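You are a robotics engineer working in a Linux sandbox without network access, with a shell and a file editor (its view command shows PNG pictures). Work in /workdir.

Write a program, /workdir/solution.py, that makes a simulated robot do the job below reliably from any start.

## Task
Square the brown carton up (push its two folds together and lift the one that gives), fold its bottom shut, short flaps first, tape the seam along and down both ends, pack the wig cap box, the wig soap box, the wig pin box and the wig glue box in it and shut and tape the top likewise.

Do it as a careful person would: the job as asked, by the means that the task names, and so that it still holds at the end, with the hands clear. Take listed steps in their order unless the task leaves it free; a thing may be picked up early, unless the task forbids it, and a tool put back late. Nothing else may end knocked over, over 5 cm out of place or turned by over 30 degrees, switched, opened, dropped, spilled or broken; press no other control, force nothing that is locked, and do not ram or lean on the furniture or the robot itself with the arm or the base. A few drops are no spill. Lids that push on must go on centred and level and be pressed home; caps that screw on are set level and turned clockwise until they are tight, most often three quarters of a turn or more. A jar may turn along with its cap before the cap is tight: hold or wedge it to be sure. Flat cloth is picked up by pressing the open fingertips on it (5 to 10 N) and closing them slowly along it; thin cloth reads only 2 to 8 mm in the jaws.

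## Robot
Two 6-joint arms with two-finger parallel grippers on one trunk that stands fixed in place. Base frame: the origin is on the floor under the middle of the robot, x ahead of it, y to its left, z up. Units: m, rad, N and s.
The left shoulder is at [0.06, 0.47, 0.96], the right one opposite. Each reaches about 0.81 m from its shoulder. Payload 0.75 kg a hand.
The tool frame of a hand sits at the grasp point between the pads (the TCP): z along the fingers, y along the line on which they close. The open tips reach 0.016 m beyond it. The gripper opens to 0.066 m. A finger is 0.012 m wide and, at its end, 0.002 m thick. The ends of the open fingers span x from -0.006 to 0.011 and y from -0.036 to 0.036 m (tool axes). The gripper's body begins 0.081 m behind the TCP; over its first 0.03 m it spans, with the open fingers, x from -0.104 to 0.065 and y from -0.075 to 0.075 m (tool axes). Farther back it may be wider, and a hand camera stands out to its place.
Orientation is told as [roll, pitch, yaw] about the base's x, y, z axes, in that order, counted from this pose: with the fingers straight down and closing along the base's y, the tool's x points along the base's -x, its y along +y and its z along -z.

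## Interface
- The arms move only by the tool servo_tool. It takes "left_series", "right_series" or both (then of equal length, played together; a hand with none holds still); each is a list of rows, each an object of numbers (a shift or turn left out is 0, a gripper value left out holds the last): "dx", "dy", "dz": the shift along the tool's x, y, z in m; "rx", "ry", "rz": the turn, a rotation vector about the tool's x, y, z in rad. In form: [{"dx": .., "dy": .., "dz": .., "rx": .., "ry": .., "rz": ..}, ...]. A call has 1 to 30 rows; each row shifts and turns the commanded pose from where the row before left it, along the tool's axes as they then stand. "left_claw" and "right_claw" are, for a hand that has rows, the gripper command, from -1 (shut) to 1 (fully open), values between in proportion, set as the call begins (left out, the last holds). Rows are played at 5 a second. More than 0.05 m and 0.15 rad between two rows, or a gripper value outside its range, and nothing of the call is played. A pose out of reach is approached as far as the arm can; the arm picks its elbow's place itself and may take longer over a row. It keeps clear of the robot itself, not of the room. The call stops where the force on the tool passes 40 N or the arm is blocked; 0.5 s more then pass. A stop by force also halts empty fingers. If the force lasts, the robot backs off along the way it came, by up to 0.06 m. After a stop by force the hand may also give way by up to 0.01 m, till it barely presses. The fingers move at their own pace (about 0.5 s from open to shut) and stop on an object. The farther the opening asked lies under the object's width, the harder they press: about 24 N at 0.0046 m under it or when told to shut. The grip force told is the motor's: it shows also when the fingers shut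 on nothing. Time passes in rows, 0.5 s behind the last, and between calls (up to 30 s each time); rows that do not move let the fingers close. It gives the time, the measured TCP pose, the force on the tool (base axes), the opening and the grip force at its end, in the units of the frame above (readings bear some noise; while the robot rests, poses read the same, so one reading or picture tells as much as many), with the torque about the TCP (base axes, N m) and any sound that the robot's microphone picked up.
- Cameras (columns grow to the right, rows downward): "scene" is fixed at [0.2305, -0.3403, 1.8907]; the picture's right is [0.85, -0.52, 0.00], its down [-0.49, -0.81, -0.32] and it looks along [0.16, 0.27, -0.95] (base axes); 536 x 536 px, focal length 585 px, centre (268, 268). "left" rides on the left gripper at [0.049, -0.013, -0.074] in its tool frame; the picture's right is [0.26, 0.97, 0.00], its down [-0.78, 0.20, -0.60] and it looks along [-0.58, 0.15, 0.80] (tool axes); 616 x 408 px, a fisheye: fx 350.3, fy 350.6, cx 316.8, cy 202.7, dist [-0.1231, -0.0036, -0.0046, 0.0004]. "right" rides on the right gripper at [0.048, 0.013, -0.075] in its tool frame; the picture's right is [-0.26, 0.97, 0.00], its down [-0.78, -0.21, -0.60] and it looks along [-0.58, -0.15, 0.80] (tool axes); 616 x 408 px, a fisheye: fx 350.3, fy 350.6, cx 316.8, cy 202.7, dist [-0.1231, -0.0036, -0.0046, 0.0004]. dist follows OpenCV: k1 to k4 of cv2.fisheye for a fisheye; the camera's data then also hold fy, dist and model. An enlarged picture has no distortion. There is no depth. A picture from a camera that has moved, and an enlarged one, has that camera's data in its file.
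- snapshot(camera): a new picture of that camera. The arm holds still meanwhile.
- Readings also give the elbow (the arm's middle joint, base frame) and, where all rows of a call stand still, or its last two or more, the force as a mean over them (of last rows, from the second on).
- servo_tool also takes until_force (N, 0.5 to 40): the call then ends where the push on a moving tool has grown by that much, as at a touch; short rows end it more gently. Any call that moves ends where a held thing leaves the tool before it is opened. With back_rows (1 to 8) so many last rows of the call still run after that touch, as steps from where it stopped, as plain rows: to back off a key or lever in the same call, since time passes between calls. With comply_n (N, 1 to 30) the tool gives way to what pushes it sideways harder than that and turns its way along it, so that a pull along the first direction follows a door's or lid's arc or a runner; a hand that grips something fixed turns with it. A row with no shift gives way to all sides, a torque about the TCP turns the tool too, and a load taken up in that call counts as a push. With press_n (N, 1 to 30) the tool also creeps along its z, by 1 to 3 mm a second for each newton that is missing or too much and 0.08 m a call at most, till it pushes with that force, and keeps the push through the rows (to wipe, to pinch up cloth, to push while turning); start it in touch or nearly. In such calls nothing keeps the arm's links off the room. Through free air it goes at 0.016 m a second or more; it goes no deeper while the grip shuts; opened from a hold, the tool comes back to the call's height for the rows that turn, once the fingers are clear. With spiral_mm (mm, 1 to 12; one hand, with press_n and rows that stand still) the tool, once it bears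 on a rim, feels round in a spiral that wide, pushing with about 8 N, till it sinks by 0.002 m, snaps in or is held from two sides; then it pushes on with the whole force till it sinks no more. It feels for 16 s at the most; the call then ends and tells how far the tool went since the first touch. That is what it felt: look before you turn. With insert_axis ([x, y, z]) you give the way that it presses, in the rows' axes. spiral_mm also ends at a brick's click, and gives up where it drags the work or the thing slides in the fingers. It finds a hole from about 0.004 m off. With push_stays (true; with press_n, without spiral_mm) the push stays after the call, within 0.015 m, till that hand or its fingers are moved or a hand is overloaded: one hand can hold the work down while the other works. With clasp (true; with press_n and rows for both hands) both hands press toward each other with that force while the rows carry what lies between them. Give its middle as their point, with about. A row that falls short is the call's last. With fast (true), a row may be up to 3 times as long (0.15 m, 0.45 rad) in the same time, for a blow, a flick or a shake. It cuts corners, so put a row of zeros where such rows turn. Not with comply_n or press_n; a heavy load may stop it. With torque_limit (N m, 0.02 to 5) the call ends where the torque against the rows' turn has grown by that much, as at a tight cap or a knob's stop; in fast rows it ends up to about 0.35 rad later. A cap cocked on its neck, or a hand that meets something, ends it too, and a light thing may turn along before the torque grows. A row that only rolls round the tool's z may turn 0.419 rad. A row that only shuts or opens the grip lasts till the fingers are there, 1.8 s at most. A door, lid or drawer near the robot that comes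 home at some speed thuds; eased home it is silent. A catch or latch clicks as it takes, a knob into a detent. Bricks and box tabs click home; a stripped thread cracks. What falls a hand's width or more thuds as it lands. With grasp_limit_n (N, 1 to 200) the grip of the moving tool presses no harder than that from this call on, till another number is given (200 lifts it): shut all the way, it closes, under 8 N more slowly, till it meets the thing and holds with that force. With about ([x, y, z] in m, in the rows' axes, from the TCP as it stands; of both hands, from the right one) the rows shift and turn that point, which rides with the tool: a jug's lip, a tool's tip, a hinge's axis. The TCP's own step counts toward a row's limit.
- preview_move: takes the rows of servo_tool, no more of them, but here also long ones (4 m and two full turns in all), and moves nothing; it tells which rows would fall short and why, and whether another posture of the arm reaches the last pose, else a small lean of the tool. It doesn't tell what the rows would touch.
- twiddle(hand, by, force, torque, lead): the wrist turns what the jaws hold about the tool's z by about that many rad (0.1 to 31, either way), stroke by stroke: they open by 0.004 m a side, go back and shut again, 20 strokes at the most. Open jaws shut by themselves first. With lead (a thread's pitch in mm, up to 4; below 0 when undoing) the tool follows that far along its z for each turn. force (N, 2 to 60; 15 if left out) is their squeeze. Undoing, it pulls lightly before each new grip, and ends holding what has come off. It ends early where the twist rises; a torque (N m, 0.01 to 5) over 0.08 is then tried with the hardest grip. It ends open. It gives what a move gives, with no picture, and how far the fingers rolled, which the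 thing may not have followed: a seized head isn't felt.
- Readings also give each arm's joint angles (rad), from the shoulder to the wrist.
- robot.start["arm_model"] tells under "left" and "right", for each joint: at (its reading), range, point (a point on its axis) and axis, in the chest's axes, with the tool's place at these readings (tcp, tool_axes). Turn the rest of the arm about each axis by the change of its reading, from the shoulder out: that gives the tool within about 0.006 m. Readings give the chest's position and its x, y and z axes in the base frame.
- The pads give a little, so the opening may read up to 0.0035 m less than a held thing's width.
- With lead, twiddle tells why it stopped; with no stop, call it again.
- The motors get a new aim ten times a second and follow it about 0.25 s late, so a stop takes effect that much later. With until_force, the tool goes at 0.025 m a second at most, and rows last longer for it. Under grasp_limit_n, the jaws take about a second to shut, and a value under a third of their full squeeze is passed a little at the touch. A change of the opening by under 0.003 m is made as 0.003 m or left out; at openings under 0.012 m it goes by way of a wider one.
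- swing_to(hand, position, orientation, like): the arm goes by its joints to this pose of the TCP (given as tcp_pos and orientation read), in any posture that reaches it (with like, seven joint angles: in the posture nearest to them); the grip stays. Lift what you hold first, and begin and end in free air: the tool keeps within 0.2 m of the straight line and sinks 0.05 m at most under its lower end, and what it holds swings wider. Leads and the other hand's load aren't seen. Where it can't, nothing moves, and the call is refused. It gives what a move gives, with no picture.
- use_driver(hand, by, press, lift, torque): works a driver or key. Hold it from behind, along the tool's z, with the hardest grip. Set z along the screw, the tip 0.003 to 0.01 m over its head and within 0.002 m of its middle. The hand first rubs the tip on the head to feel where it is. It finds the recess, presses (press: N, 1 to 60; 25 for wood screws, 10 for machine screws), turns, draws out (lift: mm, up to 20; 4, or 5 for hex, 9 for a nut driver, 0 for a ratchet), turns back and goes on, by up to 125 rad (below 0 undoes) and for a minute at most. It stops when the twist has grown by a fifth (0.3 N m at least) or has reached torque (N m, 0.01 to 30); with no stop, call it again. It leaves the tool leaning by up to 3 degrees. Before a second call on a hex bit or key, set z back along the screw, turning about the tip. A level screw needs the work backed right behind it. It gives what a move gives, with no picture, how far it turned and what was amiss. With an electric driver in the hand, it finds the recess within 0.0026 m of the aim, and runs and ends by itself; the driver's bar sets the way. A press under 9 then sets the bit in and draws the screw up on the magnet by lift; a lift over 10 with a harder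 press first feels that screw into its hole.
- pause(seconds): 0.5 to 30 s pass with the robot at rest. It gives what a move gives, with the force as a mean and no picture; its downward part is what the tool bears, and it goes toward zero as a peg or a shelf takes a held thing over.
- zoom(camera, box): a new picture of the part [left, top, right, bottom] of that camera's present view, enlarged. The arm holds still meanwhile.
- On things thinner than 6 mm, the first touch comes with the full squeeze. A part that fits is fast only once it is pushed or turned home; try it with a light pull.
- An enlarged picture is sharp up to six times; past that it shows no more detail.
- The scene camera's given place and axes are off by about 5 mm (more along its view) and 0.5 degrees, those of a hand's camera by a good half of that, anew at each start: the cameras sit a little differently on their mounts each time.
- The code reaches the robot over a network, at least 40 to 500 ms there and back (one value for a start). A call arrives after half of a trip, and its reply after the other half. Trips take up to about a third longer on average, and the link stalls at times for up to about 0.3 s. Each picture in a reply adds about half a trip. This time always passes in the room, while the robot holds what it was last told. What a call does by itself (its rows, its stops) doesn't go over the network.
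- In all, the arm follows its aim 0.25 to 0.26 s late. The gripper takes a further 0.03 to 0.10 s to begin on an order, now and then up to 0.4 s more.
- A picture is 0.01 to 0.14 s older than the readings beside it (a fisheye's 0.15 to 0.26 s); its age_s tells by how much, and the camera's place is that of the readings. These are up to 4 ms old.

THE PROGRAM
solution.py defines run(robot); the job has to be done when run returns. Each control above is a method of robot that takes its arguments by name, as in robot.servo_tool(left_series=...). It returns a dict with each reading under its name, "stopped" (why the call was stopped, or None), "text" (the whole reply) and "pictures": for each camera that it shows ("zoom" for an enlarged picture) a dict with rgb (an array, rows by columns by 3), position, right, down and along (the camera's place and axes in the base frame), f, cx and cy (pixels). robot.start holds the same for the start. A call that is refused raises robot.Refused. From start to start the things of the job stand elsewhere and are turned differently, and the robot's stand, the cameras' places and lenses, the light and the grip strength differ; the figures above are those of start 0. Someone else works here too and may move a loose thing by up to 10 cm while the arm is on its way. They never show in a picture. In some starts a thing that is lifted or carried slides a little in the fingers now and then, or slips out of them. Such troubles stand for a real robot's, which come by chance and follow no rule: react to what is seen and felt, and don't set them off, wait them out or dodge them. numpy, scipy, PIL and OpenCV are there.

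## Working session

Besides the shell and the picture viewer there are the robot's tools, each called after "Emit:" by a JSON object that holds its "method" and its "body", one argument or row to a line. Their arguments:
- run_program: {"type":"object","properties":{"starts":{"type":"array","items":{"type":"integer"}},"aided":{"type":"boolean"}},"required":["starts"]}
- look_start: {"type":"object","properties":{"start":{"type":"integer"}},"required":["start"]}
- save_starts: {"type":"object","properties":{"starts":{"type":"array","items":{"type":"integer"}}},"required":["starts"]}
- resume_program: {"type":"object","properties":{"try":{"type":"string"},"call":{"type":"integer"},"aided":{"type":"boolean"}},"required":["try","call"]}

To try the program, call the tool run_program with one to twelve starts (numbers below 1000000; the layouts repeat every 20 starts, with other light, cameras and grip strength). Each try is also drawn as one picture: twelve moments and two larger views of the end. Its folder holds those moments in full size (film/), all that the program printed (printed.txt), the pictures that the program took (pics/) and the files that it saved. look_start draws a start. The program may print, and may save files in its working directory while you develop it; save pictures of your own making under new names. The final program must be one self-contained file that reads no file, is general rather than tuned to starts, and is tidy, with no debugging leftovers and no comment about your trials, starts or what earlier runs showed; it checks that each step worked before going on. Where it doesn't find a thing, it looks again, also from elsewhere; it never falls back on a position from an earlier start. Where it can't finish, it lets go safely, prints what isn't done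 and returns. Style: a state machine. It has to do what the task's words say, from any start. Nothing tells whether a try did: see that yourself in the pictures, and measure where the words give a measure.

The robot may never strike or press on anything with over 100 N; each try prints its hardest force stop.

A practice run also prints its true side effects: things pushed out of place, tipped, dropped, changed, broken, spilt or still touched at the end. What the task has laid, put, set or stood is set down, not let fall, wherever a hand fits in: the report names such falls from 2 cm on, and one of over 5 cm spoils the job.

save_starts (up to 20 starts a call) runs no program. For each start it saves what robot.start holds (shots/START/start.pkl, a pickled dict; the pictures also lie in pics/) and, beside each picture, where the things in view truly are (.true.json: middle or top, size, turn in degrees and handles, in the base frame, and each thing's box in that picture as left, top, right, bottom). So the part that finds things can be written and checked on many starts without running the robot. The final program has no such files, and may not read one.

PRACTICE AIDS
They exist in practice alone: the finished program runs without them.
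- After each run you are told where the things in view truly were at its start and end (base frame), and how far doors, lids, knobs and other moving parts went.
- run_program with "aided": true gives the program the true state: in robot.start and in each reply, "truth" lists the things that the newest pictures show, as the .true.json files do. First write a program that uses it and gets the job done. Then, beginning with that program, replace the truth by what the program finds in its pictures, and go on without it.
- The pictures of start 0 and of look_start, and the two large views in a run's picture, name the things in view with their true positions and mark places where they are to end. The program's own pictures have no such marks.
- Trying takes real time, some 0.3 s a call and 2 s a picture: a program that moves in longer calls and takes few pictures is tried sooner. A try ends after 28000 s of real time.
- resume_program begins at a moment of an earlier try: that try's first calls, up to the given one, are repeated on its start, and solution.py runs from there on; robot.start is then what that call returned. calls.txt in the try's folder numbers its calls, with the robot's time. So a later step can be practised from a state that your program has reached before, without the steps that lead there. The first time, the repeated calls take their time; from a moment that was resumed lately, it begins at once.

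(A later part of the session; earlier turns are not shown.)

Emit:
{"method": "run_program", "body": {
  "starts": [83,86,64,97,112,113,114,115,116,117,118,119],
  "aided": true
}}

```text
start 83: the program ran to its end; ended at 255 s after 134 calls; force stops 0; side effects: none; picture: runs/112_start83/film.png
truly, at the start (base frame, m): wig cap box middle [0.386, -0.088, 0.761], turned -92.0 degrees; brown carton inside top [0.456, 0.265, 0.818], turned -90.0 degrees; wig soap box middle [0.472, -0.087, 0.76], turned -90.0 degrees; wig pin box middle [0.554, -0.087, 0.758], turned -89.0 degrees; wig glue box middle [0.626, -0.086, 0.759], turned -87.0 degrees; brown carton left bottom flap middle [0.415, 0.3, 0.748], turned to 0.0 degrees (shut 90.0, open 0.0); brown carton front bottom flap middle [0.411, 0.265, 0.742], turned to 0.0 degrees (shut 90.0, open 0.0); brown carton left wall middle [0.5, 0.3, 0.748], turned to 2.0 degrees (shut 90.0, open 0.0); order tray middle [0.506, -0.087, 0.745], turned -90.0 degrees; red tape gun middle [0.502, 0.509, 0.773], turned -2.0 degrees; brown carton back bottom flap middle [0.411, 0.115, 0.751], turned to 0.0 degrees (shut 90.0, open 0.0); packing tray middle [0.506, 0.508, 0.745], turned -92.0 degrees; brown carton left top flap middle [0.585, 0.3, 0.748], turned to 0.0 degrees (shut 90.0, open 0.0); brown carton right wall middle [0.5, 0.08, 0.744], turned to 2.0 degrees (shut 90.0, open 0.0); brown carton front top flap middle [0.589, 0.265, 0.742], turned to 0.0 degrees (shut 90.0, open 0.0); brown carton back wall middle [0.5, 0.115, 0.751], turned to 178.0 degrees (shut 90.0, open 0.0)
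truly, at the end (base frame, m): brown carton middle [0.404, 0.119, 0.742], turned -93.0 degrees; wig cap box middle [0.385, -0.09, 0.761], turned -92.0 degrees; wig soap box middle [0.471, -0.089, 0.76], turned -90.0 degrees; wig pin box middle [0.553, -0.088, 0.758], turned -88.0 degrees; wig glue box middle [0.625, -0.087, 0.759], turned -87.0 degrees; brown carton left bottom flap middle [0.325, 0.237, 0.819], turned to 0.4 degrees (shut 90.0, open 0.0); brown carton right bottom flap middle [0.314, 0.014, 0.819], turned to -0.1 degrees (shut 90.0, open 0.0); brown carton back bottom flap middle [0.316, 0.129, 0.895], turned to 0.5 degrees (shut 90.0, open 0.0); brown carton right wall middle [0.399, 0.01, 0.819], turned to 92.2 degrees (shut 90.0, open 0.0); brown carton left wall middle [0.41, 0.233, 0.819], turned to 92.2 degrees (shut 90.0, open 0.0); brown carton back wall middle [0.405, 0.125, 0.895], turned to 87.8 degrees (shut 90.0, open 0.0); brown carton right top flap middle [0.484, 0.006, 0.819], turned to -0.0 degrees (shut 90.0, open 0.0); brown carton left top flap middle [0.494, 0.23, 0.819], turned to 0.0 degrees (shut 90.0, open 0.0); brown carton back top flap middle [0.493, 0.121, 0.895], turned to 0.0 degrees (shut 90.0, open 0.0); order tray middle [0.505, -0.089, 0.745], turned -89.0 degrees; red tape gun middle [0.502, 0.509, 0.773], turned -2.0 degrees
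truly, parts that move: brown carton left bottom flap turns from 90 (shut) to 0 (open) degrees: 0 at the start, 0 to 0.4 on the way, 0.4 at the end; brown carton front bottom flap turns from 90 (shut) to 0 (open) degrees: 0 at the start, 0 to 0 on the way, -0 at the end; brown carton left wall turns from 90 (shut) to 0 (open) degrees: 2 at the start, 2 to 135 on the way, 92.2 at the end; brown carton back bottom flap turns from 90 (shut) to 0 (open) degrees: 0 at the start, 0 to 0.5 on the way, 0.5 at the end; brown carton left top flap turns from 90 (shut) to 0 (open) degrees: 0 at the start, 0 to 0 on the way, 0 at the end; brown carton right wall turns from 90 (shut) to 0 (open) degrees: 2 at the start, 2 to 135 on the way, 92.2 at the end; brown carton front top flap turns from 90 (shut) to 0 (open) degrees: 0 at the start, 0 to 0 on the way, 0 at the end; brown carton back wall turns from 90 (shut) to 0 (open) degrees: 178 at the start, 45 to 178 on the way, 87.8 at the end
Stopped before 'stand_up' (last trouble: the right hand can't get at its work). Not done: shutting and taping the bottom, packing the wig cap box, packing the wig soap box, packing the wig pin box, packing the wig glue box, shutting and taping the top.
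END stand_up 0 4

start 86: the program ran to its end; ended at 371 s after 184 calls; force stops 0; side effects: none; picture: runs/112_start86/film.png
truly, at the start (base frame, m): brown carton middle [0.35, 0.265, 0.742], turned -90.0 degrees; wig cap box middle [0.219, -0.114, 0.761], turned -91.0 degrees; brown carton inside top [0.305, 0.265, 0.818], turned -90.0 degrees; wig soap box middle [0.305, -0.112, 0.76], turned -89.0 degrees; wig pin box middle [0.387, -0.109, 0.758], turned -87.0 degrees; wig glue box middle [0.459, -0.107, 0.759], turned -86.0 degrees; red tape gun middle [0.362, 0.507, 0.773], turned -2.0 degrees; order tray middle [0.339, -0.111, 0.745], turned -88.0 degrees; brown carton back bottom flap middle [0.261, 0.115, 0.751], turned to 0.0 degrees (shut 90.0, open 0.0); brown carton left wall middle [0.35, 0.3, 0.748], turned to 2.0 degrees (shut 90.0, open 0.0); brown carton back wall middle [0.35, 0.115, 0.751], turned to 178.0 degrees (shut 90.0, open 0.0); brown carton left top flap middle [0.435, 0.3, 0.748], turned to 0.0 degrees (shut 90.0, open 0.0); packing tray middle [0.367, 0.507, 0.745], turned -92.0 degrees; brown carton left bottom flap middle [0.265, 0.3, 0.748], turned to 0.0 degrees (shut 90.0, open 0.0); brown carton front top flap middle [0.439, 0.265, 0.742], turned to 0.0 degrees (shut 90.0, open 0.0); brown carton back top flap middle [0.439, 0.115, 0.751], turned to 0.0 degrees (shut 90.0, open 0.0)
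truly, at the end (base frame, m): brown carton middle [0.388, 0.096, 0.742], turned -91.0 degrees; wig cap box middle [0.219, -0.114, 0.761], turned -91.0 degrees; wig soap box middle [0.305, -0.112, 0.76], turned -89.0 degrees; wig pin box middle [0.387, -0.109, 0.758], turned -87.0 degrees; wig glue box middle [0.459, -0.107, 0.759], turned -86.0 degrees; brown carton left bottom flap middle [0.304, 0.208, 0.819], turned to 0.0 degrees (shut 90.0, open 0.0); brown carton right bottom flap middle [0.301, -0.016, 0.818], turned to -0.0 degrees (shut 90.0, open 0.0); brown carton left wall middle [0.389, 0.207, 0.819], turned to 89.0 degrees (shut 90.0, open 0.0); brown carton back bottom flap middle [0.299, 0.095, 0.895], turned to 0.0 degrees (shut 90.0, open 0.0); brown carton right wall middle [0.386, -0.017, 0.819], turned to 89.0 degrees (shut 90.0, open 0.0); brown carton back wall middle [0.388, 0.094, 0.895], turned to 91.0 degrees (shut 90.0, open 0.0); brown carton left top flap middle [0.474, 0.206, 0.819], turned to 0.0 degrees (shut 90.0, open 0.0); brown carton right top flap middle [0.471, -0.018, 0.818], turned to 0.1 degrees (shut 90.0, open 0.0); order tray middle [0.339, -0.111, 0.745], turned -88.0 degrees; brown carton back top flap middle [0.476, 0.093, 0.895], turned to 0.3 degrees (shut 90.0, open 0.0); red tape gun middle [0.362, 0.507, 0.773], turned -2.0 degrees
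truly, parts that move: brown carton back bottom flap turns from 90 (shut) to 0 (open) degrees: 0 at the start, 0 to 0 on the way, 0 at the end; brown carton left wall turns from 90 (shut) to 0 (open) degrees: 2 at the start, 2 to 135 on the way, 89 at the end; brown carton back wall turns from 90 (shut) to 0 (open) degrees: 178 at the start, 45 to 178 on the way, 91 at the end; brown carton left top flap turns from 90 (shut) to 0 (open) degrees: 0 at the start, 0 to 0 on the way, 0 at the end; brown carton left bottom flap turns from 90 (shut) to 0 (open) degrees: 0 at the start, 0 to 0 on the way, 0 at the end; brown carton front top flap turns from 90 (shut) to 0 (open) degrees: 0 at the start, 0 to 0.3 on the way, 0.3 at the end; brown carton back top flap turns from 90 (shut) to 0 (open) degrees: 0 at the start, 0 to 0.5 on the way, 0.3 at the end; brown carton front bottom flap turns from 90 (shut) to 0 (open) degrees: 0 at the start, 0 to 0 on the way, -0 at the end
Stopped before 'stand_up' (last trouble: the right hand can't get at its work). Not done: shutting and taping the bottom, packing the wig cap box, packing the wig soap box, packing the wig pin box, packing the wig glue box, shutting and taping the top.
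END stand_up 0 4

start 64: the program ran to its end; ended at 261 s after 138 calls; force stops 0; side effects: none; picture: runs/112_start64/film.png
truly, at the start (base frame, m): brown carton middle [0.45, 0.215, 0.742], turned -90.0 degrees; wig cap box middle [0.344, -0.198, 0.761], turned -81.0 degrees; brown carton inside top [0.405, 0.215, 0.818], turned -90.0 degrees; wig soap box middle [0.429, -0.18, 0.76], turned -79.0 degrees; wig pin box middle [0.509, -0.164, 0.758], turned -78.0 degrees; wig glue box middle [0.58, -0.15, 0.759], turned -76.0 degrees; brown carton left bottom flap middle [0.365, 0.25, 0.748], turned to 0.0 degrees (shut 90.0, open 0.0); brown carton front bottom flap middle [0.361, 0.215, 0.742], turned to 0.0 degrees (shut 90.0, open 0.0); brown carton left wall middle [0.45, 0.25, 0.748], turned to 2.0 degrees (shut 90.0, open 0.0); brown carton left top flap middle [0.535, 0.25, 0.748], turned to 0.0 degrees (shut 90.0, open 0.0); brown carton back bottom flap middle [0.361, 0.065, 0.751], turned to 0.0 degrees (shut 90.0, open 0.0); brown carton front top flap middle [0.539, 0.215, 0.742], turned to 0.0 degrees (shut 90.0, open 0.0); brown carton back wall middle [0.45, 0.065, 0.751], turned to 178.0 degrees (shut 90.0, open 0.0); red tape gun middle [0.455, 0.478, 0.773], turned -8.0 degrees; packing tray middle [0.459, 0.477, 0.745], turned -98.0 degrees; brown carton back top flap middle [0.539, 0.065, 0.751], turned to 0.0 degrees (shut 90.0, open 0.0)
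truly, at the end (base frame, m): brown carton middle [0.408, 0.064, 0.742], turned -91.0 degrees; wig cap box middle [0.344, -0.198, 0.761], turned -81.0 degrees; wig soap box middle [0.429, -0.18, 0.76], turned -79.0 degrees; wig pin box middle [0.509, -0.164, 0.758], turned -78.0 degrees; wig glue box middle [0.58, -0.15, 0.759], turned -76.0 degrees; brown carton left bottom flap middle [0.324, 0.178, 0.819], turned to 0.0 degrees (shut 90.0, open 0.0); brown carton right bottom flap middle [0.321, -0.046, 0.819], turned to -0.0 degrees (shut 90.0, open 0.0); brown carton left wall middle [0.409, 0.177, 0.819], turned to 90.9 degrees (shut 90.0, open 0.0); brown carton back bottom flap middle [0.319, 0.068, 0.895], turned to 0.4 degrees (shut 90.0, open 0.0); brown carton right wall middle [0.406, -0.047, 0.819], turned to 90.9 degrees (shut 90.0, open 0.0); brown carton back wall middle [0.408, 0.066, 0.895], turned to 89.1 degrees (shut 90.0, open 0.0); brown carton left top flap middle [0.494, 0.176, 0.819], turned to 0.0 degrees (shut 90.0, open 0.0); brown carton right top flap middle [0.491, -0.048, 0.819], turned to -0.0 degrees (shut 90.0, open 0.0); brown carton back top flap middle [0.496, 0.065, 0.895], turned to 0.0 degrees (shut 90.0, open 0.0); order tray middle [0.462, -0.174, 0.745], turned -78.0 degrees; red tape gun middle [0.455, 0.478, 0.773], turned -8.0 degrees
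truly, parts that move: brown carton left bottom flap turns from 90 (shut) to 0 (open) degrees: 0 at the start, 0 to 0 on the way, 0 at the end; brown carton front bottom flap turns from 90 (shut) to 0 (open) degrees: 0 at the start, 0 to 0.1 on the way, 0.1 at the end; brown carton left wall turns from 90 (shut) to 0 (open) degrees: 2 at the start, 2 to 135 on the way, 90.9 at the end; brown carton left top flap turns from 90 (shut) to 0 (open) degrees: 0 at the start, 0 to 0 on the way, 0 at the end; brown carton back bottom flap turns from 90 (shut) to 0 (open) degrees: 0 at the start, 0 to 0.5 on the way, 0.4 at the end; brown carton front top flap turns from 90 (shut) to 0 (open) degrees: 0 at the start, 0 to 0 on the way, 0 at the end; brown carton back wall turns from 90 (shut) to 0 (open) degrees: 178 at the start, 45 to 178 on the way, 89.1 at the end; brown carton back top flap turns from 90 (shut) to 0 (open) degrees: 0 at the start, 0 to 0 on the way, 0 at the end
Stopped before 'stand_up' (last trouble: the right hand can't get at its work). Not done: shutting and taping the bottom, packing the wig cap box, packing the wig soap box, packing the wig pin box, packing the wig glue box, shutting and taping the top.
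END stand_up 0 4

start 97: the program ran to its end; ended at 256 s after 134 calls; force stops 0; side effects: none; picture: runs/112_start97/film.png
truly, at the start (base frame, m): brown carton middle [0.35, 0.165, 0.742], turned -90.0 degrees; wig cap box middle [0.231, -0.233, 0.761], turned -102.0 degrees; brown carton inside top [0.305, 0.165, 0.818], turned -90.0 degrees; wig soap box middle [0.316, -0.248, 0.76], turned -101.0 degrees; wig pin box middle [0.396, -0.262, 0.758], turned -99.0 degrees; wig glue box middle [0.467, -0.274, 0.759], turned -97.0 degrees; order tray middle [0.349, -0.254, 0.745], turned -100.0 degrees; brown carton right wall middle [0.35, -0.02, 0.744], turned to 2.0 degrees (shut 90.0, open 0.0); brown carton right top flap middle [0.435, -0.02, 0.744], turned to -0.0 degrees (shut 90.0, open 0.0); brown carton back wall middle [0.35, 0.015, 0.751], turned to 178.0 degrees (shut 90.0, open 0.0); brown carton back top flap middle [0.439, 0.015, 0.751], turned to 0.0 degrees (shut 90.0, open 0.0); brown carton right bottom flap middle [0.265, -0.02, 0.744], turned to -0.0 degrees (shut 90.0, open 0.0); brown carton left wall middle [0.35, 0.2, 0.748], turned to 2.0 degrees (shut 90.0, open 0.0); brown carton back bottom flap middle [0.261, 0.015, 0.751], turned to 0.0 degrees (shut 90.0, open 0.0); brown carton front bottom flap middle [0.261, 0.165, 0.742], turned to 0.0 degrees (shut 90.0, open 0.0); brown carton left bottom flap middle [0.265, 0.2, 0.748], turned to 0.0 degrees (shut 90.0, open 0.0)
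truly, at the end (base frame, m): brown carton middle [0.407, 0.068, 0.742], turned -84.0 degrees; wig cap box middle [0.231, -0.233, 0.761], turned -102.0 degrees; wig soap box middle [0.316, -0.248, 0.76], turned -101.0 degrees; wig pin box middle [0.396, -0.262, 0.758], turned -99.0 degrees; wig glue box middle [0.467, -0.274, 0.759], turned -97.0 degrees; brown carton right bottom flap middle [0.334, -0.053, 0.818], turned to 0.0 degrees (shut 90.0, open 0.0); brown carton left bottom flap middle [0.311, 0.169, 0.819], turned to 1.5 degrees (shut 90.0, open 0.0); brown carton left wall middle [0.395, 0.178, 0.819], turned to 89.3 degrees (shut 90.0, open 0.0); brown carton back bottom flap middle [0.318, 0.057, 0.896], turned to -0.7 degrees (shut 90.0, open 0.0); brown carton right wall middle [0.418, -0.044, 0.819], turned to 89.3 degrees (shut 90.0, open 0.0); brown carton back wall middle [0.407, 0.066, 0.895], turned to 90.7 degrees (shut 90.0, open 0.0); red tape gun middle [0.355, 0.399, 0.773], turned -1.0 degrees; brown carton left top flap middle [0.48, 0.187, 0.819], turned to 0.0 degrees (shut 90.0, open 0.0); packing tray middle [0.359, 0.398, 0.745], turned -91.0 degrees; brown carton back top flap middle [0.495, 0.075, 0.895], turned to 0.0 degrees (shut 90.0, open 0.0); brown carton right top flap middle [0.503, -0.036, 0.818], turned to 0.1 degrees (shut 90.0, open 0.0)
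truly, parts that move: brown carton right wall turns from 90 (shut) to 0 (open) degrees: 2 at the start, 2 to 135 on the way, 89.3 at the end; brown carton right top flap turns from 90 (shut) to 0 (open) degrees: -0 at the start, -0 to 0.1 on the way, 0.1 at the end; brown carton back wall turns from 90 (shut) to 0 (open) degrees: 178 at the start, 45 to 178 on the way, 90.7 at the end; brown carton back top flap turns from 90 (shut) to 0 (open) degrees: 0 at the start, 0 to 0 on the way, 0 at the end; brown carton right bottom flap turns from 90 (shut) to 0 (open) degrees: -0 at the start, -0 to -0 on the way, 0 at the end; brown carton left wall turns from 90 (shut) to 0 (open) degrees: 2 at the start, 2 to 135 on the way, 89.3 at the end; brown carton back bottom flap turns from 90 (shut) to 0 (open) degrees: 0 at the start, -0.7 to 0 on the way, -0.7 at the end; brown carton front bottom flap turns from 90 (shut) to 0 (open) degrees: 0 at the start, 0 to 0 on the way, 0 at the end
Stopped before 'stand_up' (last trouble: the right hand can't get at its work). Not done: shutting and taping the bottom, packing the wig cap box, packing the wig soap box, packing the wig pin box, packing the wig glue box, shutting and taping the top.
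END stand_up 0 4

start 112: the program ran to its end; ended at 227 s after 120 calls; force stops 0; side effects: none; picture: runs/112_start112/film.png
truly, at the start (base frame, m): brown carton middle [0.4, 0.165, 0.742], turned -90.0 degrees; wig cap box middle [0.306, -0.185, 0.761], turned -109.0 degrees; brown carton inside top [0.355, 0.165, 0.818], turned -90.0 degrees; wig soap box middle [0.388, -0.209, 0.76], turned -107.0 degrees; wig pin box middle [0.467, -0.232, 0.758], turned -106.0 degrees; wig glue box middle [0.536, -0.253, 0.759], turned -104.0 degrees; brown carton left wall middle [0.4, 0.2, 0.748], turned to 2.0 degrees (shut 90.0, open 0.0); brown carton left bottom flap middle [0.315, 0.2, 0.748], turned to 0.0 degrees (shut 90.0, open 0.0); brown carton front bottom flap middle [0.311, 0.165, 0.742], turned to 0.0 degrees (shut 90.0, open 0.0); brown carton left top flap middle [0.485, 0.2, 0.748], turned to 0.0 degrees (shut 90.0, open 0.0); brown carton front top flap middle [0.489, 0.165, 0.742], turned to 0.0 degrees (shut 90.0, open 0.0); brown carton back wall middle [0.4, 0.015, 0.751], turned to 178.0 degrees (shut 90.0, open 0.0); brown carton back bottom flap middle [0.311, 0.015, 0.751], turned to 0.0 degrees (shut 90.0, open 0.0); red tape gun middle [0.416, 0.395, 0.773], turned 0.0 degrees; order tray middle [0.421, -0.219, 0.745], turned -106.0 degrees; brown carton back top flap middle [0.489, 0.015, 0.751], turned to 0.0 degrees (shut 90.0, open 0.0)
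truly, at the end (base frame, m): brown carton middle [0.402, 0.067, 0.742], turned -89.0 degrees; wig cap box middle [0.306, -0.185, 0.761], turned -109.0 degrees; wig soap box middle [0.388, -0.209, 0.76], turned -107.0 degrees; wig pin box middle [0.467, -0.232, 0.758], turned -106.0 degrees; wig glue box middle [0.536, -0.253, 0.759], turned -104.0 degrees; brown carton left bottom flap middle [0.315, 0.179, 0.819], turned to 0.0 degrees (shut 90.0, open 0.0); brown carton right bottom flap middle [0.32, -0.044, 0.819], turned to -0.0 degrees (shut 90.0, open 0.0); brown carton left wall middle [0.4, 0.181, 0.819], turned to 91.7 degrees (shut 90.0, open 0.0); brown carton back bottom flap middle [0.313, 0.07, 0.895], turned to 0.0 degrees (shut 90.0, open 0.0); brown carton right wall middle [0.405, -0.042, 0.819], turned to 91.7 degrees (shut 90.0, open 0.0); brown carton back wall middle [0.402, 0.072, 0.895], turned to 88.3 degrees (shut 90.0, open 0.0); brown carton left top flap middle [0.485, 0.184, 0.819], turned to 0.0 degrees (shut 90.0, open 0.0); brown carton right top flap middle [0.49, -0.04, 0.819], turned to -0.0 degrees (shut 90.0, open 0.0); red tape gun middle [0.416, 0.395, 0.773], turned 0.0 degrees; brown carton back top flap middle [0.491, 0.074, 0.895], turned to 0.0 degrees (shut 90.0, open 0.0); order tray middle [0.421, -0.219, 0.745], turned -106.0 degrees
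truly, parts that move: brown carton left wall turns from 90 (shut) to 0 (open) degrees: 2 at the start, 2 to 135 on the way, 91.7 at the end; brown carton left bottom flap turns from 90 (shut) to 0 (open) degrees: 0 at the start, 0 to 0 on the way, 0 at the end; brown carton front bottom flap turns from 90 (shut) to 0 (open) degrees: 0 at the start, 0 to 0 on the way, 0 at the end; brown carton left top flap turns from 90 (shut) to 0 (open) degrees: 0 at the start, 0 to 0 on the way, 0 at the end; brown carton front top flap turns from 90 (shut) to 0 (open) degrees: 0 at the start, 0 to 0 on the way, 0 at the end; brown carton back wall turns from 90 (shut) to 0 (open) degrees: 178 at the start, 45 to 178 on the way, 88.3 at the end; brown carton back bottom flap turns from 90 (shut) to 0 (open) degrees: 0 at the start, 0 to 0 on the way, 0 at the end; brown carton back top flap turns from 90 (shut) to 0 (open) degrees: 0 at the start, 0 to 0 on the way, 0 at the end
Stopped before 'stand_up' (last trouble: the right hand can't get at its work). Not done: shutting and taping the bottom, packing the wig cap box, packing the wig soap box, packing the wig pin box, packing the wig glue box, shutting and taping the top.
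END stand_up 0 4

start 113: the program ran to its end; ended at 229 s after 132 calls; force stops 0; side effects: none; picture: runs/112_start113/film.png
truly, at the start (base frame, m): brown carton middle [0.348, 0.165, 0.742], turned -90.0 degrees; wig cap box middle [0.25, -0.207, 0.761], turned -107.0 degrees; brown carton inside top [0.303, 0.165, 0.818], turned -90.0 degrees; wig soap box middle [0.333, -0.228, 0.76], turned -105.0 degrees; wig pin box middle [0.413, -0.249, 0.758], turned -103.0 degrees; wig glue box middle [0.482, -0.267, 0.759], turned -102.0 degrees; brown carton left wall middle [0.348, 0.2, 0.748], turned to 2.0 degrees (shut 90.0, open 0.0); brown carton left top flap middle [0.433, 0.2, 0.748], turned to 0.0 degrees (shut 90.0, open 0.0); brown carton front top flap middle [0.437, 0.165, 0.742], turned to 0.0 degrees (shut 90.0, open 0.0); brown carton left bottom flap middle [0.263, 0.2, 0.748], turned to 0.0 degrees (shut 90.0, open 0.0); brown carton back wall middle [0.348, 0.015, 0.751], turned to 178.0 degrees (shut 90.0, open 0.0); brown carton front bottom flap middle [0.259, 0.165, 0.742], turned to 0.0 degrees (shut 90.0, open 0.0); brown carton back top flap middle [0.436, 0.015, 0.751], turned to 0.0 degrees (shut 90.0, open 0.0); brown carton back bottom flap middle [0.259, 0.015, 0.751], turned to 0.0 degrees (shut 90.0, open 0.0); carton leaflet middle [0.674, 0.137, 0.873], turned -95.0 degrees; red tape gun middle [0.358, 0.437, 0.773], turned -5.0 degrees
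truly, at the end (base frame, m): brown carton middle [0.406, 0.077, 0.742], turned -88.0 degrees; wig cap box middle [0.25, -0.207, 0.761], turned -107.0 degrees; wig soap box middle [0.333, -0.228, 0.76], turned -105.0 degrees; wig pin box middle [0.413, -0.249, 0.758], turned -103.0 degrees; wig glue box middle [0.482, -0.267, 0.759], turned -102.0 degrees; brown carton right bottom flap middle [0.325, -0.041, 0.818], turned to -0.0 degrees (shut 90.0, open 0.0); brown carton left bottom flap middle [0.318, 0.182, 0.819], turned to 0.0 degrees (shut 90.0, open 0.0); brown carton back bottom flap middle [0.318, 0.067, 0.895], turned to 0.0 degrees (shut 90.0, open 0.0); brown carton right wall middle [0.41, -0.039, 0.819], turned to 87.2 degrees (shut 90.0, open 0.0); brown carton left wall middle [0.403, 0.185, 0.819], turned to 87.2 degrees (shut 90.0, open 0.0); brown carton back wall middle [0.407, 0.069, 0.895], turned to 92.8 degrees (shut 90.0, open 0.0); brown carton left top flap middle [0.488, 0.187, 0.819], turned to 0.0 degrees (shut 90.0, open 0.0); brown carton right top flap middle [0.494, -0.036, 0.818], turned to -0.1 degrees (shut 90.0, open 0.0); red tape gun middle [0.358, 0.437, 0.773], turned -5.0 degrees; brown carton back top flap middle [0.495, 0.072, 0.895], turned to 0.5 degrees (shut 90.0, open 0.0); order tray middle [0.366, -0.237, 0.745], turned -104.0 degrees
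truly, parts that move: brown carton left wall turns from 90 (shut) to 0 (open) degrees: 2 at the start, 2 to 135 on the way, 87.2 at the end; brown carton left top flap turns from 90 (shut) to 0 (open) degrees: 0 at the start, 0 to 0 on the way, 0 at the end; brown carton front top flap turns from 90 (shut) to 0 (open) degrees: 0 at the start, 0 to 0 on the way, 0 at the end; brown carton left bottom flap turns from 90 (shut) to 0 (open) degrees: 0 at the start, 0 to 0 on the way, 0 at the end; brown carton back wall turns from 90 (shut) to 0 (open) degrees: 178 at the start, 45 to 178 on the way, 92.8 at the end; brown carton front bottom flap turns from 90 (shut) to 0 (open) degrees: 0 at the start, 0 to 0 on the way, 0 at the end; brown carton back top flap turns from 90 (shut) to 0 (open) degrees: 0 at the start, 0 to 0.5 on the way, 0.5 at the end; brown carton back bottom flap turns from 90 (shut) to 0 (open) degrees: 0 at the start, 0 to 0 on the way, 0 at the end
Stopped before 'stand_up' (last trouble: the right hand can't get at its work). Not done: shutting and taping the bottom, packing the wig cap box, packing the wig soap box, packing the wig pin box, packing the wig glue box, shutting and taping the top.
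END stand_up 0 4

start 114: the program ran to its end; ended at 330 s after 147 calls; force stops 0; side effects: none; picture: runs/112_start114/film.png
truly, at the start (base frame, m): brown carton middle [0.5, 0.115, 0.742], turned -90.0 degrees; wig cap box middle [0.378, -0.249, 0.761], turned -89.0 degrees; brown carton inside top [0.455, 0.115, 0.818], turned -90.0 degrees; wig soap box middle [0.464, -0.244, 0.76], turned -87.0 degrees; wig pin box middle [0.546, -0.24, 0.758], turned -86.0 degrees; wig glue box middle [0.618, -0.236, 0.759], turned -84.0 degrees; brown carton left bottom flap middle [0.415, 0.15, 0.748], turned to 0.0 degrees (shut 90.0, open 0.0); brown carton front bottom flap middle [0.411, 0.115, 0.742], turned to 0.0 degrees (shut 90.0, open 0.0); brown carton left wall middle [0.5, 0.15, 0.748], turned to 2.0 degrees (shut 90.0, open 0.0); brown carton back bottom flap middle [0.411, -0.035, 0.751], turned to 0.0 degrees (shut 90.0, open 0.0); order tray middle [0.498, -0.243, 0.745], turned -87.0 degrees; brown carton back wall middle [0.5, -0.035, 0.751], turned to 178.0 degrees (shut 90.0, open 0.0); brown carton left top flap middle [0.585, 0.15, 0.748], turned to 0.0 degrees (shut 90.0, open 0.0); brown carton front top flap middle [0.589, 0.115, 0.742], turned to 0.0 degrees (shut 90.0, open 0.0); red tape gun middle [0.502, 0.378, 0.773], turned 1.0 degrees; brown carton back top flap middle [0.589, -0.035, 0.751], turned to 0.0 degrees (shut 90.0, open 0.0)
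truly, at the end (base frame, m): brown carton middle [0.411, 0.068, 0.742], turned -101.0 degrees; wig cap box middle [0.378, -0.249, 0.761], turned -89.0 degrees; wig soap box middle [0.464, -0.244, 0.76], turned -87.0 degrees; wig pin box middle [0.546, -0.24, 0.758], turned -86.0 degrees; wig glue box middle [0.618, -0.236, 0.759], turned -84.0 degrees; brown carton left bottom flap middle [0.349, 0.193, 0.819], turned to -0.0 degrees (shut 90.0, open 0.0); brown carton back bottom flap middle [0.323, 0.083, 0.895], turned to 0.5 degrees (shut 90.0, open 0.0); brown carton right wall middle [0.389, -0.043, 0.819], turned to 89.3 degrees (shut 90.0, open 0.0); brown carton right bottom flap middle [0.306, -0.026, 0.818], turned to -0.1 degrees (shut 90.0, open 0.0); brown carton left wall middle [0.432, 0.177, 0.819], turned to 89.3 degrees (shut 90.0, open 0.0); brown carton back wall middle [0.411, 0.066, 0.895], turned to 90.7 degrees (shut 90.0, open 0.0); brown carton right top flap middle [0.473, -0.059, 0.818], turned to -0.0 degrees (shut 90.0, open 0.0); brown carton back top flap middle [0.498, 0.049, 0.895], turned to 0.0 degrees (shut 90.0, open 0.0); brown carton left top flap middle [0.516, 0.161, 0.819], turned to 0.0 degrees (shut 90.0, open 0.0); red tape gun middle [0.502, 0.378, 0.773], turned 1.0 degrees; order tray middle [0.498, -0.243, 0.745], turned -87.0 degrees
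truly, parts that move: brown carton left bottom flap turns from 90 (shut) to 0 (open) degrees: 0 at the start, 0 to 0 on the way, -0 at the end; brown carton front bottom flap turns from 90 (shut) to 0 (open) degrees: 0 at the start, 0 to 0.4 on the way, 0.3 at the end; brown carton left wall turns from 90 (shut) to 0 (open) degrees: 2 at the start, 2 to 135 on the way, 89.3 at the end; brown carton back bottom flap turns from 90 (shut) to 0 (open) degrees: 0 at the start, 0 to 0.6 on the way, 0.5 at the end; brown carton back wall turns from 90 (shut) to 0 (open) degrees: 178 at the start, 45 to 178 on the way, 90.7 at the end; brown carton left top flap turns from 90 (shut) to 0 (open) degrees: 0 at the start, 0 to 0 on the way, 0 at the end; brown carton front top flap turns from 90 (shut) to 0 (open) degrees: 0 at the start, 0 to 0 on the way, -0 at the end; brown carton back top flap turns from 90 (shut) to 0 (open) degrees: 0 at the start, 0 to 0 on the way, 0 at the end
Stopped before 'stand_up' (last trouble: the right hand can't get at its work). Not done: shutting and taping the bottom, packing the wig cap box, packing the wig soap box, packing the wig pin box, packing the wig glue box, shutting and taping the top.
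END stand_up 0 4

start 115: the program ran to its end; ended at 248 s after 132 calls; force stops 0; side effects: none; picture: runs/112_start115/film.png
truly, at the start (base frame, m): wig cap box middle [0.38, -0.307, 0.761], turned -95.0 degrees; brown carton inside top [0.455, 0.115, 0.818], turned -90.0 degrees; wig soap box middle [0.466, -0.311, 0.76], turned -93.0 degrees; wig pin box middle [0.548, -0.314, 0.758], turned -92.0 degrees; wig glue box middle [0.62, -0.317, 0.759], turned -90.0 degrees; brown carton left bottom flap middle [0.415, 0.15, 0.748], turned to 0.0 degrees (shut 90.0, open 0.0); brown carton front bottom flap middle [0.411, 0.115, 0.742], turned to 0.0 degrees (shut 90.0, open 0.0); brown carton left wall middle [0.5, 0.15, 0.748], turned to 2.0 degrees (shut 90.0, open 0.0); brown carton back bottom flap middle [0.411, -0.035, 0.751], turned to 0.0 degrees (shut 90.0, open 0.0); brown carton left top flap middle [0.585, 0.15, 0.748], turned to 0.0 degrees (shut 90.0, open 0.0); brown carton back wall middle [0.5, -0.035, 0.751], turned to 178.0 degrees (shut 90.0, open 0.0); brown carton front top flap middle [0.589, 0.115, 0.742], turned to 0.0 degrees (shut 90.0, open 0.0); brown carton right wall middle [0.5, -0.07, 0.744], turned to 2.0 degrees (shut 90.0, open 0.0); brown carton back top flap middle [0.589, -0.035, 0.751], turned to 0.0 degrees (shut 90.0, open 0.0); red tape gun middle [0.511, 0.394, 0.773], turned -5.0 degrees; packing tray middle [0.515, 0.393, 0.745], turned -95.0 degrees
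truly, at the end (base frame, m): brown carton middle [0.414, 0.07, 0.742], turned -95.0 degrees; wig cap box middle [0.38, -0.307, 0.761], turned -95.0 degrees; wig soap box middle [0.466, -0.311, 0.76], turned -93.0 degrees; wig pin box middle [0.548, -0.314, 0.758], turned -92.0 degrees; wig glue box middle [0.62, -0.317, 0.759], turned -90.0 degrees; brown carton left bottom flap middle [0.338, 0.184, 0.819], turned to 0.0 degrees (shut 90.0, open 0.0); brown carton right bottom flap middle [0.319, -0.039, 0.818], turned to -0.1 degrees (shut 90.0, open 0.0); brown carton right wall middle [0.404, -0.046, 0.818], turned to 86.5 degrees (shut 90.0, open 0.0); brown carton back bottom flap middle [0.324, 0.069, 0.895], turned to 0.6 degrees (shut 90.0, open 0.0); brown carton left wall middle [0.423, 0.177, 0.819], turned to 86.5 degrees (shut 90.0, open 0.0); brown carton back wall middle [0.413, 0.061, 0.895], turned to 93.5 degrees (shut 90.0, open 0.0); brown carton right top flap middle [0.489, -0.053, 0.818], turned to -0.0 degrees (shut 90.0, open 0.0); brown carton back top flap middle [0.501, 0.054, 0.895], turned to 0.0 degrees (shut 90.0, open 0.0); brown carton left top flap middle [0.507, 0.17, 0.819], turned to 0.0 degrees (shut 90.0, open 0.0); red tape gun middle [0.511, 0.394, 0.773], turned -5.0 degrees; packing tray middle [0.515, 0.393, 0.745], turned -95.0 degrees
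truly, parts that move: brown carton left bottom flap turns from 90 (shut) to 0 (open) degrees: 0 at the start, 0 to 0 on the way, 0 at the end; brown carton front bottom flap turns from 90 (shut) to 0 (open) degrees: 0 at the start, 0 to 0.1 on the way, 0.1 at the end; brown carton left wall turns from 90 (shut) to 0 (open) degrees: 2 at the start, 2 to 134.2 on the way, 86.5 at the end; brown carton back bottom flap turns from 90 (shut) to 0 (open) degrees: 0 at the start, 0 to 0.6 on the way, 0.6 at the end; brown carton left top flap turns from 90 (shut) to 0 (open) degrees: 0 at the start, 0 to 0 on the way, 0 at the end; brown carton back wall turns from 90 (shut) to 0 (open) degrees: 178 at the start, 45.8 to 178 on the way, 93.5 at the end; brown carton front top flap turns from 90 (shut) to 0 (open) degrees: 0 at the start, 0 to 0 on the way, -0 at the end; brown carton right wall turns from 90 (shut) to 0 (open) degrees: 2 at the start, 2 to 134.2 on the way, 86.5 at the end
Stopped before 'stand_up' (last trouble: the right hand can't get at its work). Not done: shutting and taping the bottom, packing the wig cap box, packing the wig soap box, packing the wig pin box, packing the wig glue box, shutting and taping the top.
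END stand_up 0 4

start 116: the program ran to its end; ended at 429 s after 183 calls; force stops 0; side effects: none; picture: runs/112_start116/film.png
truly, at the start (base frame, m): wig cap box middle [0.295, -0.199, 0.761], turned -81.0 degrees; brown carton inside top [0.355, 0.215, 0.818], turned -90.0 degrees; wig soap box middle [0.379, -0.182, 0.76], turned -79.0 degrees; wig pin box middle [0.459, -0.166, 0.758], turned -78.0 degrees; wig glue box middle [0.53, -0.152, 0.759], turned -76.0 degrees; order tray middle [0.412, -0.176, 0.745], turned -79.0 degrees; brown carton right bottom flap middle [0.315, 0.03, 0.744], turned to -0.0 degrees (shut 90.0, open 0.0); brown carton right wall middle [0.4, 0.03, 0.744], turned to 2.0 degrees (shut 90.0, open 0.0); brown carton back bottom flap middle [0.311, 0.065, 0.751], turned to 0.0 degrees (shut 90.0, open 0.0); brown carton back wall middle [0.4, 0.065, 0.751], turned to 178.0 degrees (shut 90.0, open 0.0); brown carton left bottom flap middle [0.315, 0.25, 0.748], turned to 0.0 degrees (shut 90.0, open 0.0); brown carton front bottom flap middle [0.311, 0.215, 0.742], turned to 0.0 degrees (shut 90.0, open 0.0); brown carton left wall middle [0.4, 0.25, 0.748], turned to 2.0 degrees (shut 90.0, open 0.0); brown carton back top flap middle [0.489, 0.065, 0.751], turned to 0.0 degrees (shut 90.0, open 0.0); brown carton left top flap middle [0.485, 0.25, 0.748], turned to 0.0 degrees (shut 90.0, open 0.0); brown carton front top flap middle [0.489, 0.215, 0.742], turned to 0.0 degrees (shut 90.0, open 0.0)
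truly, at the end (base frame, m): brown carton middle [0.398, 0.059, 0.742], turned -92.0 degrees; wig cap box middle [0.295, -0.199, 0.761], turned -81.0 degrees; wig soap box middle [0.379, -0.182, 0.76], turned -79.0 degrees; wig pin box middle [0.459, -0.166, 0.758], turned -78.0 degrees; wig glue box middle [0.53, -0.152, 0.759], turned -76.0 degrees; brown carton left bottom flap middle [0.317, 0.177, 0.819], turned to 0.2 degrees (shut 90.0, open 0.0); brown carton right bottom flap middle [0.31, -0.047, 0.819], turned to 0.0 degrees (shut 90.0, open 0.0); brown carton left wall middle [0.402, 0.174, 0.819], turned to 92.4 degrees (shut 90.0, open 0.0); brown carton back bottom flap middle [0.31, 0.069, 0.895], turned to 0.4 degrees (shut 90.0, open 0.0); brown carton right wall middle [0.395, -0.049, 0.819], turned to 92.4 degrees (shut 90.0, open 0.0); brown carton back wall middle [0.398, 0.066, 0.895], turned to 87.6 degrees (shut 90.0, open 0.0); brown carton left top flap middle [0.487, 0.171, 0.819], turned to 0.2 degrees (shut 90.0, open 0.0); brown carton right top flap middle [0.479, -0.052, 0.819], turned to 0.0 degrees (shut 90.0, open 0.0); brown carton back top flap middle [0.487, 0.063, 0.895], turned to 0.4 degrees (shut 90.0, open 0.0); order tray middle [0.412, -0.176, 0.745], turned -79.0 degrees; red tape gun middle [0.401, 0.487, 0.773], turned 0.0 degrees
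truly, parts that move: brown carton right bottom flap turns from 90 (shut) to 0 (open) degrees: -0 at the start, -0 to 0.1 on the way, 0 at the end; brown carton right wall turns from 90 (shut) to 0 (open) degrees: 2 at the start, 2 to 135 on the way, 92.4 at the end; brown carton back bottom flap turns from 90 (shut) to 0 (open) degrees: 0 at the start, 0 to 0.4 on the way, 0.4 at the end; brown carton back wall turns from 90 (shut) to 0 (open) degrees: 178 at the start, 45 to 178 on the way, 87.6 at the end; brown carton left bottom flap turns from 90 (shut) to 0 (open) degrees: 0 at the start, 0 to 0.2 on the way, 0.2 at the end; brown carton front bottom flap turns from 90 (shut) to 0 (open) degrees: 0 at the start, 0 to 0.1 on the way, 0 at the end; brown carton left wall turns from 90 (shut) to 0 (open) degrees: 2 at the start, 2 to 135 on the way, 92.4 at the end; brown carton back top flap turns from 90 (shut) to 0 (open) degrees: 0 at the start, 0 to 0.4 on the way, 0.4 at the end
Stopped before 'stand_up' (last trouble: the right hand can't get at its work). Not done: shutting and taping the bottom, packing the wig cap box, packing the wig soap box, packing the wig pin box, packing the wig glue box, shutting and taping the top.
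END stand_up 0 4

start 117: the program ran to its end; ended at 280 s after 134 calls; force stops 0; side effects: none; picture: runs/112_start117/film.png
truly, at the start (base frame, m): brown carton middle [0.35, 0.165, 0.742], turned -90.0 degrees; wig cap box middle [0.231, -0.233, 0.761], turned -102.0 degrees; brown carton inside top [0.305, 0.165, 0.818], turned -90.0 degrees; wig soap box middle [0.316, -0.248, 0.76], turned -101.0 degrees; wig pin box middle [0.396, -0.262, 0.758], turned -99.0 degrees; wig glue box middle [0.467, -0.274, 0.759], turned -97.0 degrees; brown carton left wall middle [0.35, 0.2, 0.748], turned to 2.0 degrees (shut 90.0, open 0.0); brown carton back wall middle [0.35, 0.015, 0.751], turned to 178.0 degrees (shut 90.0, open 0.0); brown carton front bottom flap middle [0.261, 0.165, 0.742], turned to 0.0 degrees (shut 90.0, open 0.0); brown carton left bottom flap middle [0.265, 0.2, 0.748], turned to 0.0 degrees (shut 90.0, open 0.0); brown carton back bottom flap middle [0.261, 0.015, 0.751], turned to 0.0 degrees (shut 90.0, open 0.0); brown carton front top flap middle [0.439, 0.165, 0.742], turned to 0.0 degrees (shut 90.0, open 0.0); brown carton left top flap middle [0.435, 0.2, 0.748], turned to 0.0 degrees (shut 90.0, open 0.0); brown carton back top flap middle [0.439, 0.015, 0.751], turned to 0.0 degrees (shut 90.0, open 0.0); order tray middle [0.349, -0.253, 0.745], turned -100.0 degrees; red tape gun middle [0.355, 0.399, 0.773], turned -1.0 degrees
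truly, at the end (base frame, m): brown carton middle [0.409, 0.066, 0.742], turned -83.0 degrees; wig cap box middle [0.231, -0.233, 0.761], turned -102.0 degrees; wig soap box middle [0.316, -0.248, 0.76], turned -101.0 degrees; wig pin box middle [0.396, -0.262, 0.758], turned -99.0 degrees; wig glue box middle [0.467, -0.274, 0.759], turned -97.0 degrees; brown carton right bottom flap middle [0.338, -0.055, 0.818], turned to 0.0 degrees (shut 90.0, open 0.0); brown carton left bottom flap middle [0.311, 0.166, 0.819], turned to 1.5 degrees (shut 90.0, open 0.0); brown carton back bottom flap middle [0.32, 0.056, 0.896], turned to -1.2 degrees (shut 90.0, open 0.0); brown carton left wall middle [0.395, 0.177, 0.819], turned to 89.8 degrees (shut 90.0, open 0.0); brown carton right wall middle [0.422, -0.045, 0.819], turned to 89.8 degrees (shut 90.0, open 0.0); brown carton back wall middle [0.409, 0.066, 0.895], turned to 90.2 degrees (shut 90.0, open 0.0); red tape gun middle [0.355, 0.399, 0.773], turned -1.0 degrees; brown carton left top flap middle [0.479, 0.188, 0.819], turned to 0.0 degrees (shut 90.0, open 0.0); packing tray middle [0.359, 0.399, 0.745], turned -91.0 degrees; brown carton back top flap middle [0.497, 0.077, 0.895], turned to 0.0 degrees (shut 90.0, open 0.0); brown carton right top flap middle [0.506, -0.034, 0.818], turned to 0.2 degrees (shut 90.0, open 0.0)
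truly, parts that move: brown carton left wall turns from 90 (shut) to 0 (open) degrees: 2 at the start, 2 to 135 on the way, 89.8 at the end; brown carton back wall turns from 90 (shut) to 0 (open) degrees: 178 at the start, 45 to 178 on the way, 90.2 at the end; brown carton front bottom flap turns from 90 (shut) to 0 (open) degrees: 0 at the start, 0 to 0 on the way, 0 at the end; brown carton left bottom flap turns from 90 (shut) to 0 (open) degrees: 0 at the start, 0 to 3.4 on the way, 1.5 at the end; brown carton back bottom flap turns from 90 (shut) to 0 (open) degrees: 0 at the start, -1.4 to 0 on the way, -1.2 at the end; brown carton front top flap turns from 90 (shut) to 0 (open) degrees: 0 at the start, 0 to 0.1 on the way, 0.1 at the end; brown carton left top flap turns from 90 (shut) to 0 (open) degrees: 0 at the start, 0 to 0 on the way, 0 at the end; brown carton back top flap turns from 90 (shut) to 0 (open) degrees: 0 at the start, 0 to 0 on the way, 0 at the end
Stopped before 'stand_up' (last trouble: the right hand can't get at its work). Not done: shutting and taping the bottom, packing the wig cap box, packing the wig soap box, packing the wig pin box, packing the wig glue box, shutting and taping the top.
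END stand_up 0 4

start 118: the program ran to its end; ended at 289 s after 131 calls; force stops 0; side effects: none; picture: runs/112_start118/film.png
truly, at the start (base frame, m): brown carton middle [0.5, 0.115, 0.742], turned -90.0 degrees; wig cap box middle [0.403, -0.241, 0.761], turned -87.0 degrees; brown carton inside top [0.455, 0.115, 0.818], turned -90.0 degrees; wig soap box middle [0.489, -0.232, 0.76], turned -85.0 degrees; wig pin box middle [0.57, -0.224, 0.758], turned -83.0 degrees; wig glue box middle [0.642, -0.216, 0.759], turned -82.0 degrees; brown carton back bottom flap middle [0.411, -0.035, 0.751], turned to 0.0 degrees (shut 90.0, open 0.0); brown carton back wall middle [0.5, -0.035, 0.751], turned to 178.0 degrees (shut 90.0, open 0.0); brown carton left bottom flap middle [0.415, 0.15, 0.748], turned to 0.0 degrees (shut 90.0, open 0.0); brown carton front bottom flap middle [0.411, 0.115, 0.742], turned to 0.0 degrees (shut 90.0, open 0.0); order tray middle [0.523, -0.228, 0.745], turned -84.0 degrees; brown carton left wall middle [0.5, 0.15, 0.748], turned to 2.0 degrees (shut 90.0, open 0.0); brown carton back top flap middle [0.589, -0.035, 0.751], turned to 0.0 degrees (shut 90.0, open 0.0); brown carton left top flap middle [0.585, 0.15, 0.748], turned to 0.0 degrees (shut 90.0, open 0.0); brown carton front top flap middle [0.589, 0.115, 0.742], turned to 0.0 degrees (shut 90.0, open 0.0); red tape gun middle [0.509, 0.39, 0.773], turned 2.0 degrees
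truly, at the end (base frame, m): brown carton middle [0.408, 0.077, 0.742], turned -92.0 degrees; wig cap box middle [0.403, -0.241, 0.761], turned -87.0 degrees; wig soap box middle [0.489, -0.232, 0.76], turned -85.0 degrees; wig pin box middle [0.57, -0.224, 0.758], turned -83.0 degrees; wig glue box middle [0.642, -0.216, 0.759], turned -82.0 degrees; brown carton left bottom flap middle [0.328, 0.195, 0.819], turned to -0.0 degrees (shut 90.0, open 0.0); brown carton right bottom flap middle [0.319, -0.029, 0.819], turned to -0.1 degrees (shut 90.0, open 0.0); brown carton back bottom flap middle [0.319, 0.086, 0.895], turned to 0.6 degrees (shut 90.0, open 0.0); brown carton right wall middle [0.404, -0.032, 0.819], turned to 92.2 degrees (shut 90.0, open 0.0); brown carton left wall middle [0.412, 0.191, 0.819], turned to 92.2 degrees (shut 90.0, open 0.0); brown carton back wall middle [0.408, 0.083, 0.895], turned to 87.8 degrees (shut 90.0, open 0.0); brown carton right top flap middle [0.488, -0.036, 0.819], turned to -0.0 degrees (shut 90.0, open 0.0); brown carton left top flap middle [0.497, 0.188, 0.819], turned to 0.0 degrees (shut 90.0, open 0.0); brown carton back top flap middle [0.497, 0.079, 0.895], turned to 0.0 degrees (shut 90.0, open 0.0); red tape gun middle [0.509, 0.39, 0.773], turned 2.0 degrees; packing tray middle [0.513, 0.39, 0.745], turned -88.0 degrees
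truly, parts that move: brown carton back bottom flap turns from 90 (shut) to 0 (open) degrees: 0 at the start, 0 to 0.6 on the way, 0.6 at the end; brown carton back wall turns from 90 (shut) to 0 (open) degrees: 178 at the start, 45 to 178 on the way, 87.8 at the end; brown carton left bottom flap turns from 90 (shut) to 0 (open) degrees: 0 at the start, 0 to 0 on the way, -0 at the end; brown carton front bottom flap turns from 90 (shut) to 0 (open) degrees: 0 at the start, 0 to 0.4 on the way, 0.4 at the end; brown carton left wall turns from 90 (shut) to 0 (open) degrees: 2 at the start, 2 to 135 on the way, 92.2 at the end; brown carton back top flap turns from 90 (shut) to 0 (open) degrees: 0 at the start, 0 to 0 on the way, 0 at the end; brown carton left top flap turns from 90 (shut) to 0 (open) degrees: 0 at the start, 0 to 0 on the way, 0 at the end; brown carton front top flap turns from 90 (shut) to 0 (open) degrees: 0 at the start, 0 to 0.1 on the way, 0.1 at the end
Stopped before 'stand_up' (last trouble: the right hand can't get at its work). Not done: shutting and taping the bottom, packing the wig cap box, packing the wig soap box, packing the wig pin box, packing the wig glue box, shutting and taping the top.
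END stand_up 0 4

start 119: the program ran to its end; ended at 280 s after 134 calls; force stops 0; side effects: none; picture: runs/112_start119/film.png
truly, at the start (base frame, m): brown carton middle [0.35, 0.165, 0.742], turned -90.0 degrees; wig cap box middle [0.254, -0.259, 0.761], turned -90.0 degrees; brown carton inside top [0.305, 0.165, 0.818], turned -90.0 degrees; wig soap box middle [0.34, -0.256, 0.76], turned -89.0 degrees; wig pin box middle [0.422, -0.253, 0.758], turned -87.0 degrees; wig glue box middle [0.494, -0.251, 0.759], turned -86.0 degrees; brown carton back wall middle [0.35, 0.015, 0.751], turned to 178.0 degrees (shut 90.0, open 0.0); brown carton left wall middle [0.35, 0.2, 0.748], turned to 2.0 degrees (shut 90.0, open 0.0); brown carton back bottom flap middle [0.261, 0.015, 0.751], turned to 0.0 degrees (shut 90.0, open 0.0); brown carton front bottom flap middle [0.261, 0.165, 0.742], turned to 0.0 degrees (shut 90.0, open 0.0); brown carton left bottom flap middle [0.265, 0.2, 0.748], turned to 0.0 degrees (shut 90.0, open 0.0); brown carton back top flap middle [0.439, 0.015, 0.751], turned to 0.0 degrees (shut 90.0, open 0.0); brown carton front top flap middle [0.439, 0.165, 0.742], turned to 0.0 degrees (shut 90.0, open 0.0); brown carton left top flap middle [0.435, 0.2, 0.748], turned to 0.0 degrees (shut 90.0, open 0.0); order tray middle [0.374, -0.255, 0.745], turned -88.0 degrees; carton leaflet middle [0.697, 0.075, 0.873], turned -84.0 degrees
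truly, at the end (base frame, m): brown carton middle [0.407, 0.073, 0.742], turned -87.0 degrees; wig cap box middle [0.254, -0.259, 0.761], turned -90.0 degrees; brown carton inside top [0.363, 0.07, 0.818], turned -87.0 degrees; wig soap box middle [0.34, -0.256, 0.76], turned -89.0 degrees; wig pin box middle [0.422, -0.253, 0.758], turned -87.0 degrees; wig glue box middle [0.494, -0.251, 0.759], turned -86.0 degrees; brown carton right bottom flap middle [0.329, -0.046, 0.818], turned to -0.0 degrees (shut 90.0, open 0.0); brown carton left bottom flap middle [0.317, 0.177, 0.819], turned to 0.0 degrees (shut 90.0, open 0.0); brown carton back bottom flap middle [0.319, 0.062, 0.895], turned to 0.0 degrees (shut 90.0, open 0.0); brown carton left wall middle [0.402, 0.182, 0.819], turned to 87.9 degrees (shut 90.0, open 0.0); brown carton right wall middle [0.414, -0.042, 0.819], turned to 87.9 degrees (shut 90.0, open 0.0); brown carton back wall middle [0.408, 0.067, 0.895], turned to 92.1 degrees (shut 90.0, open 0.0); brown carton left top flap middle [0.486, 0.186, 0.819], turned to 0.0 degrees (shut 90.0, open 0.0); brown carton right top flap middle [0.499, -0.037, 0.818], turned to -0.1 degrees (shut 90.0, open 0.0); red tape gun middle [0.359, 0.444, 0.773], turned -11.0 degrees; brown carton back top flap middle [0.496, 0.072, 0.895], turned to 0.5 degrees (shut 90.0, open 0.0)
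truly, parts that move: brown carton back wall turns from 90 (shut) to 0 (open) degrees: 178 at the start, 45 to 178 on the way, 92.1 at the end; brown carton left wall turns from 90 (shut) to 0 (open) degrees: 2 at the start, 2 to 135 on the way, 87.9 at the end; brown carton back bottom flap turns from 90 (shut) to 0 (open) degrees: 0 at the start, 0 to 0 on the way, 0 at the end; brown carton front bottom flap turns from 90 (shut) to 0 (open) degrees: 0 at the start, 0 to 0.1 on the way, 0.1 at the end; brown carton left bottom flap turns from 90 (shut) to 0 (open) degrees: 0 at the start, 0 to 0 on the way, 0 at the end; brown carton back top flap turns from 90 (shut) to 0 (open) degrees: 0 at the start, 0 to 0.5 on the way, 0.5 at the end; brown carton front top flap turns from 90 (shut) to 0 (open) degrees: 0 at the start, 0 to 0 on the way, 0 at the end; brown carton left top flap turns from 90 (shut) to 0 (open) degrees: 0 at the start, 0 to 0 on the way, 0 at the end
Stopped before 'stand_up' (last trouble: the right hand can't get at its work). Not done: shutting and taping the bottom, packing the wig cap box, packing the wig soap box, packing the wig pin box, packing the wig glue box, shutting and taping the top.
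END stand_up 0 4
```

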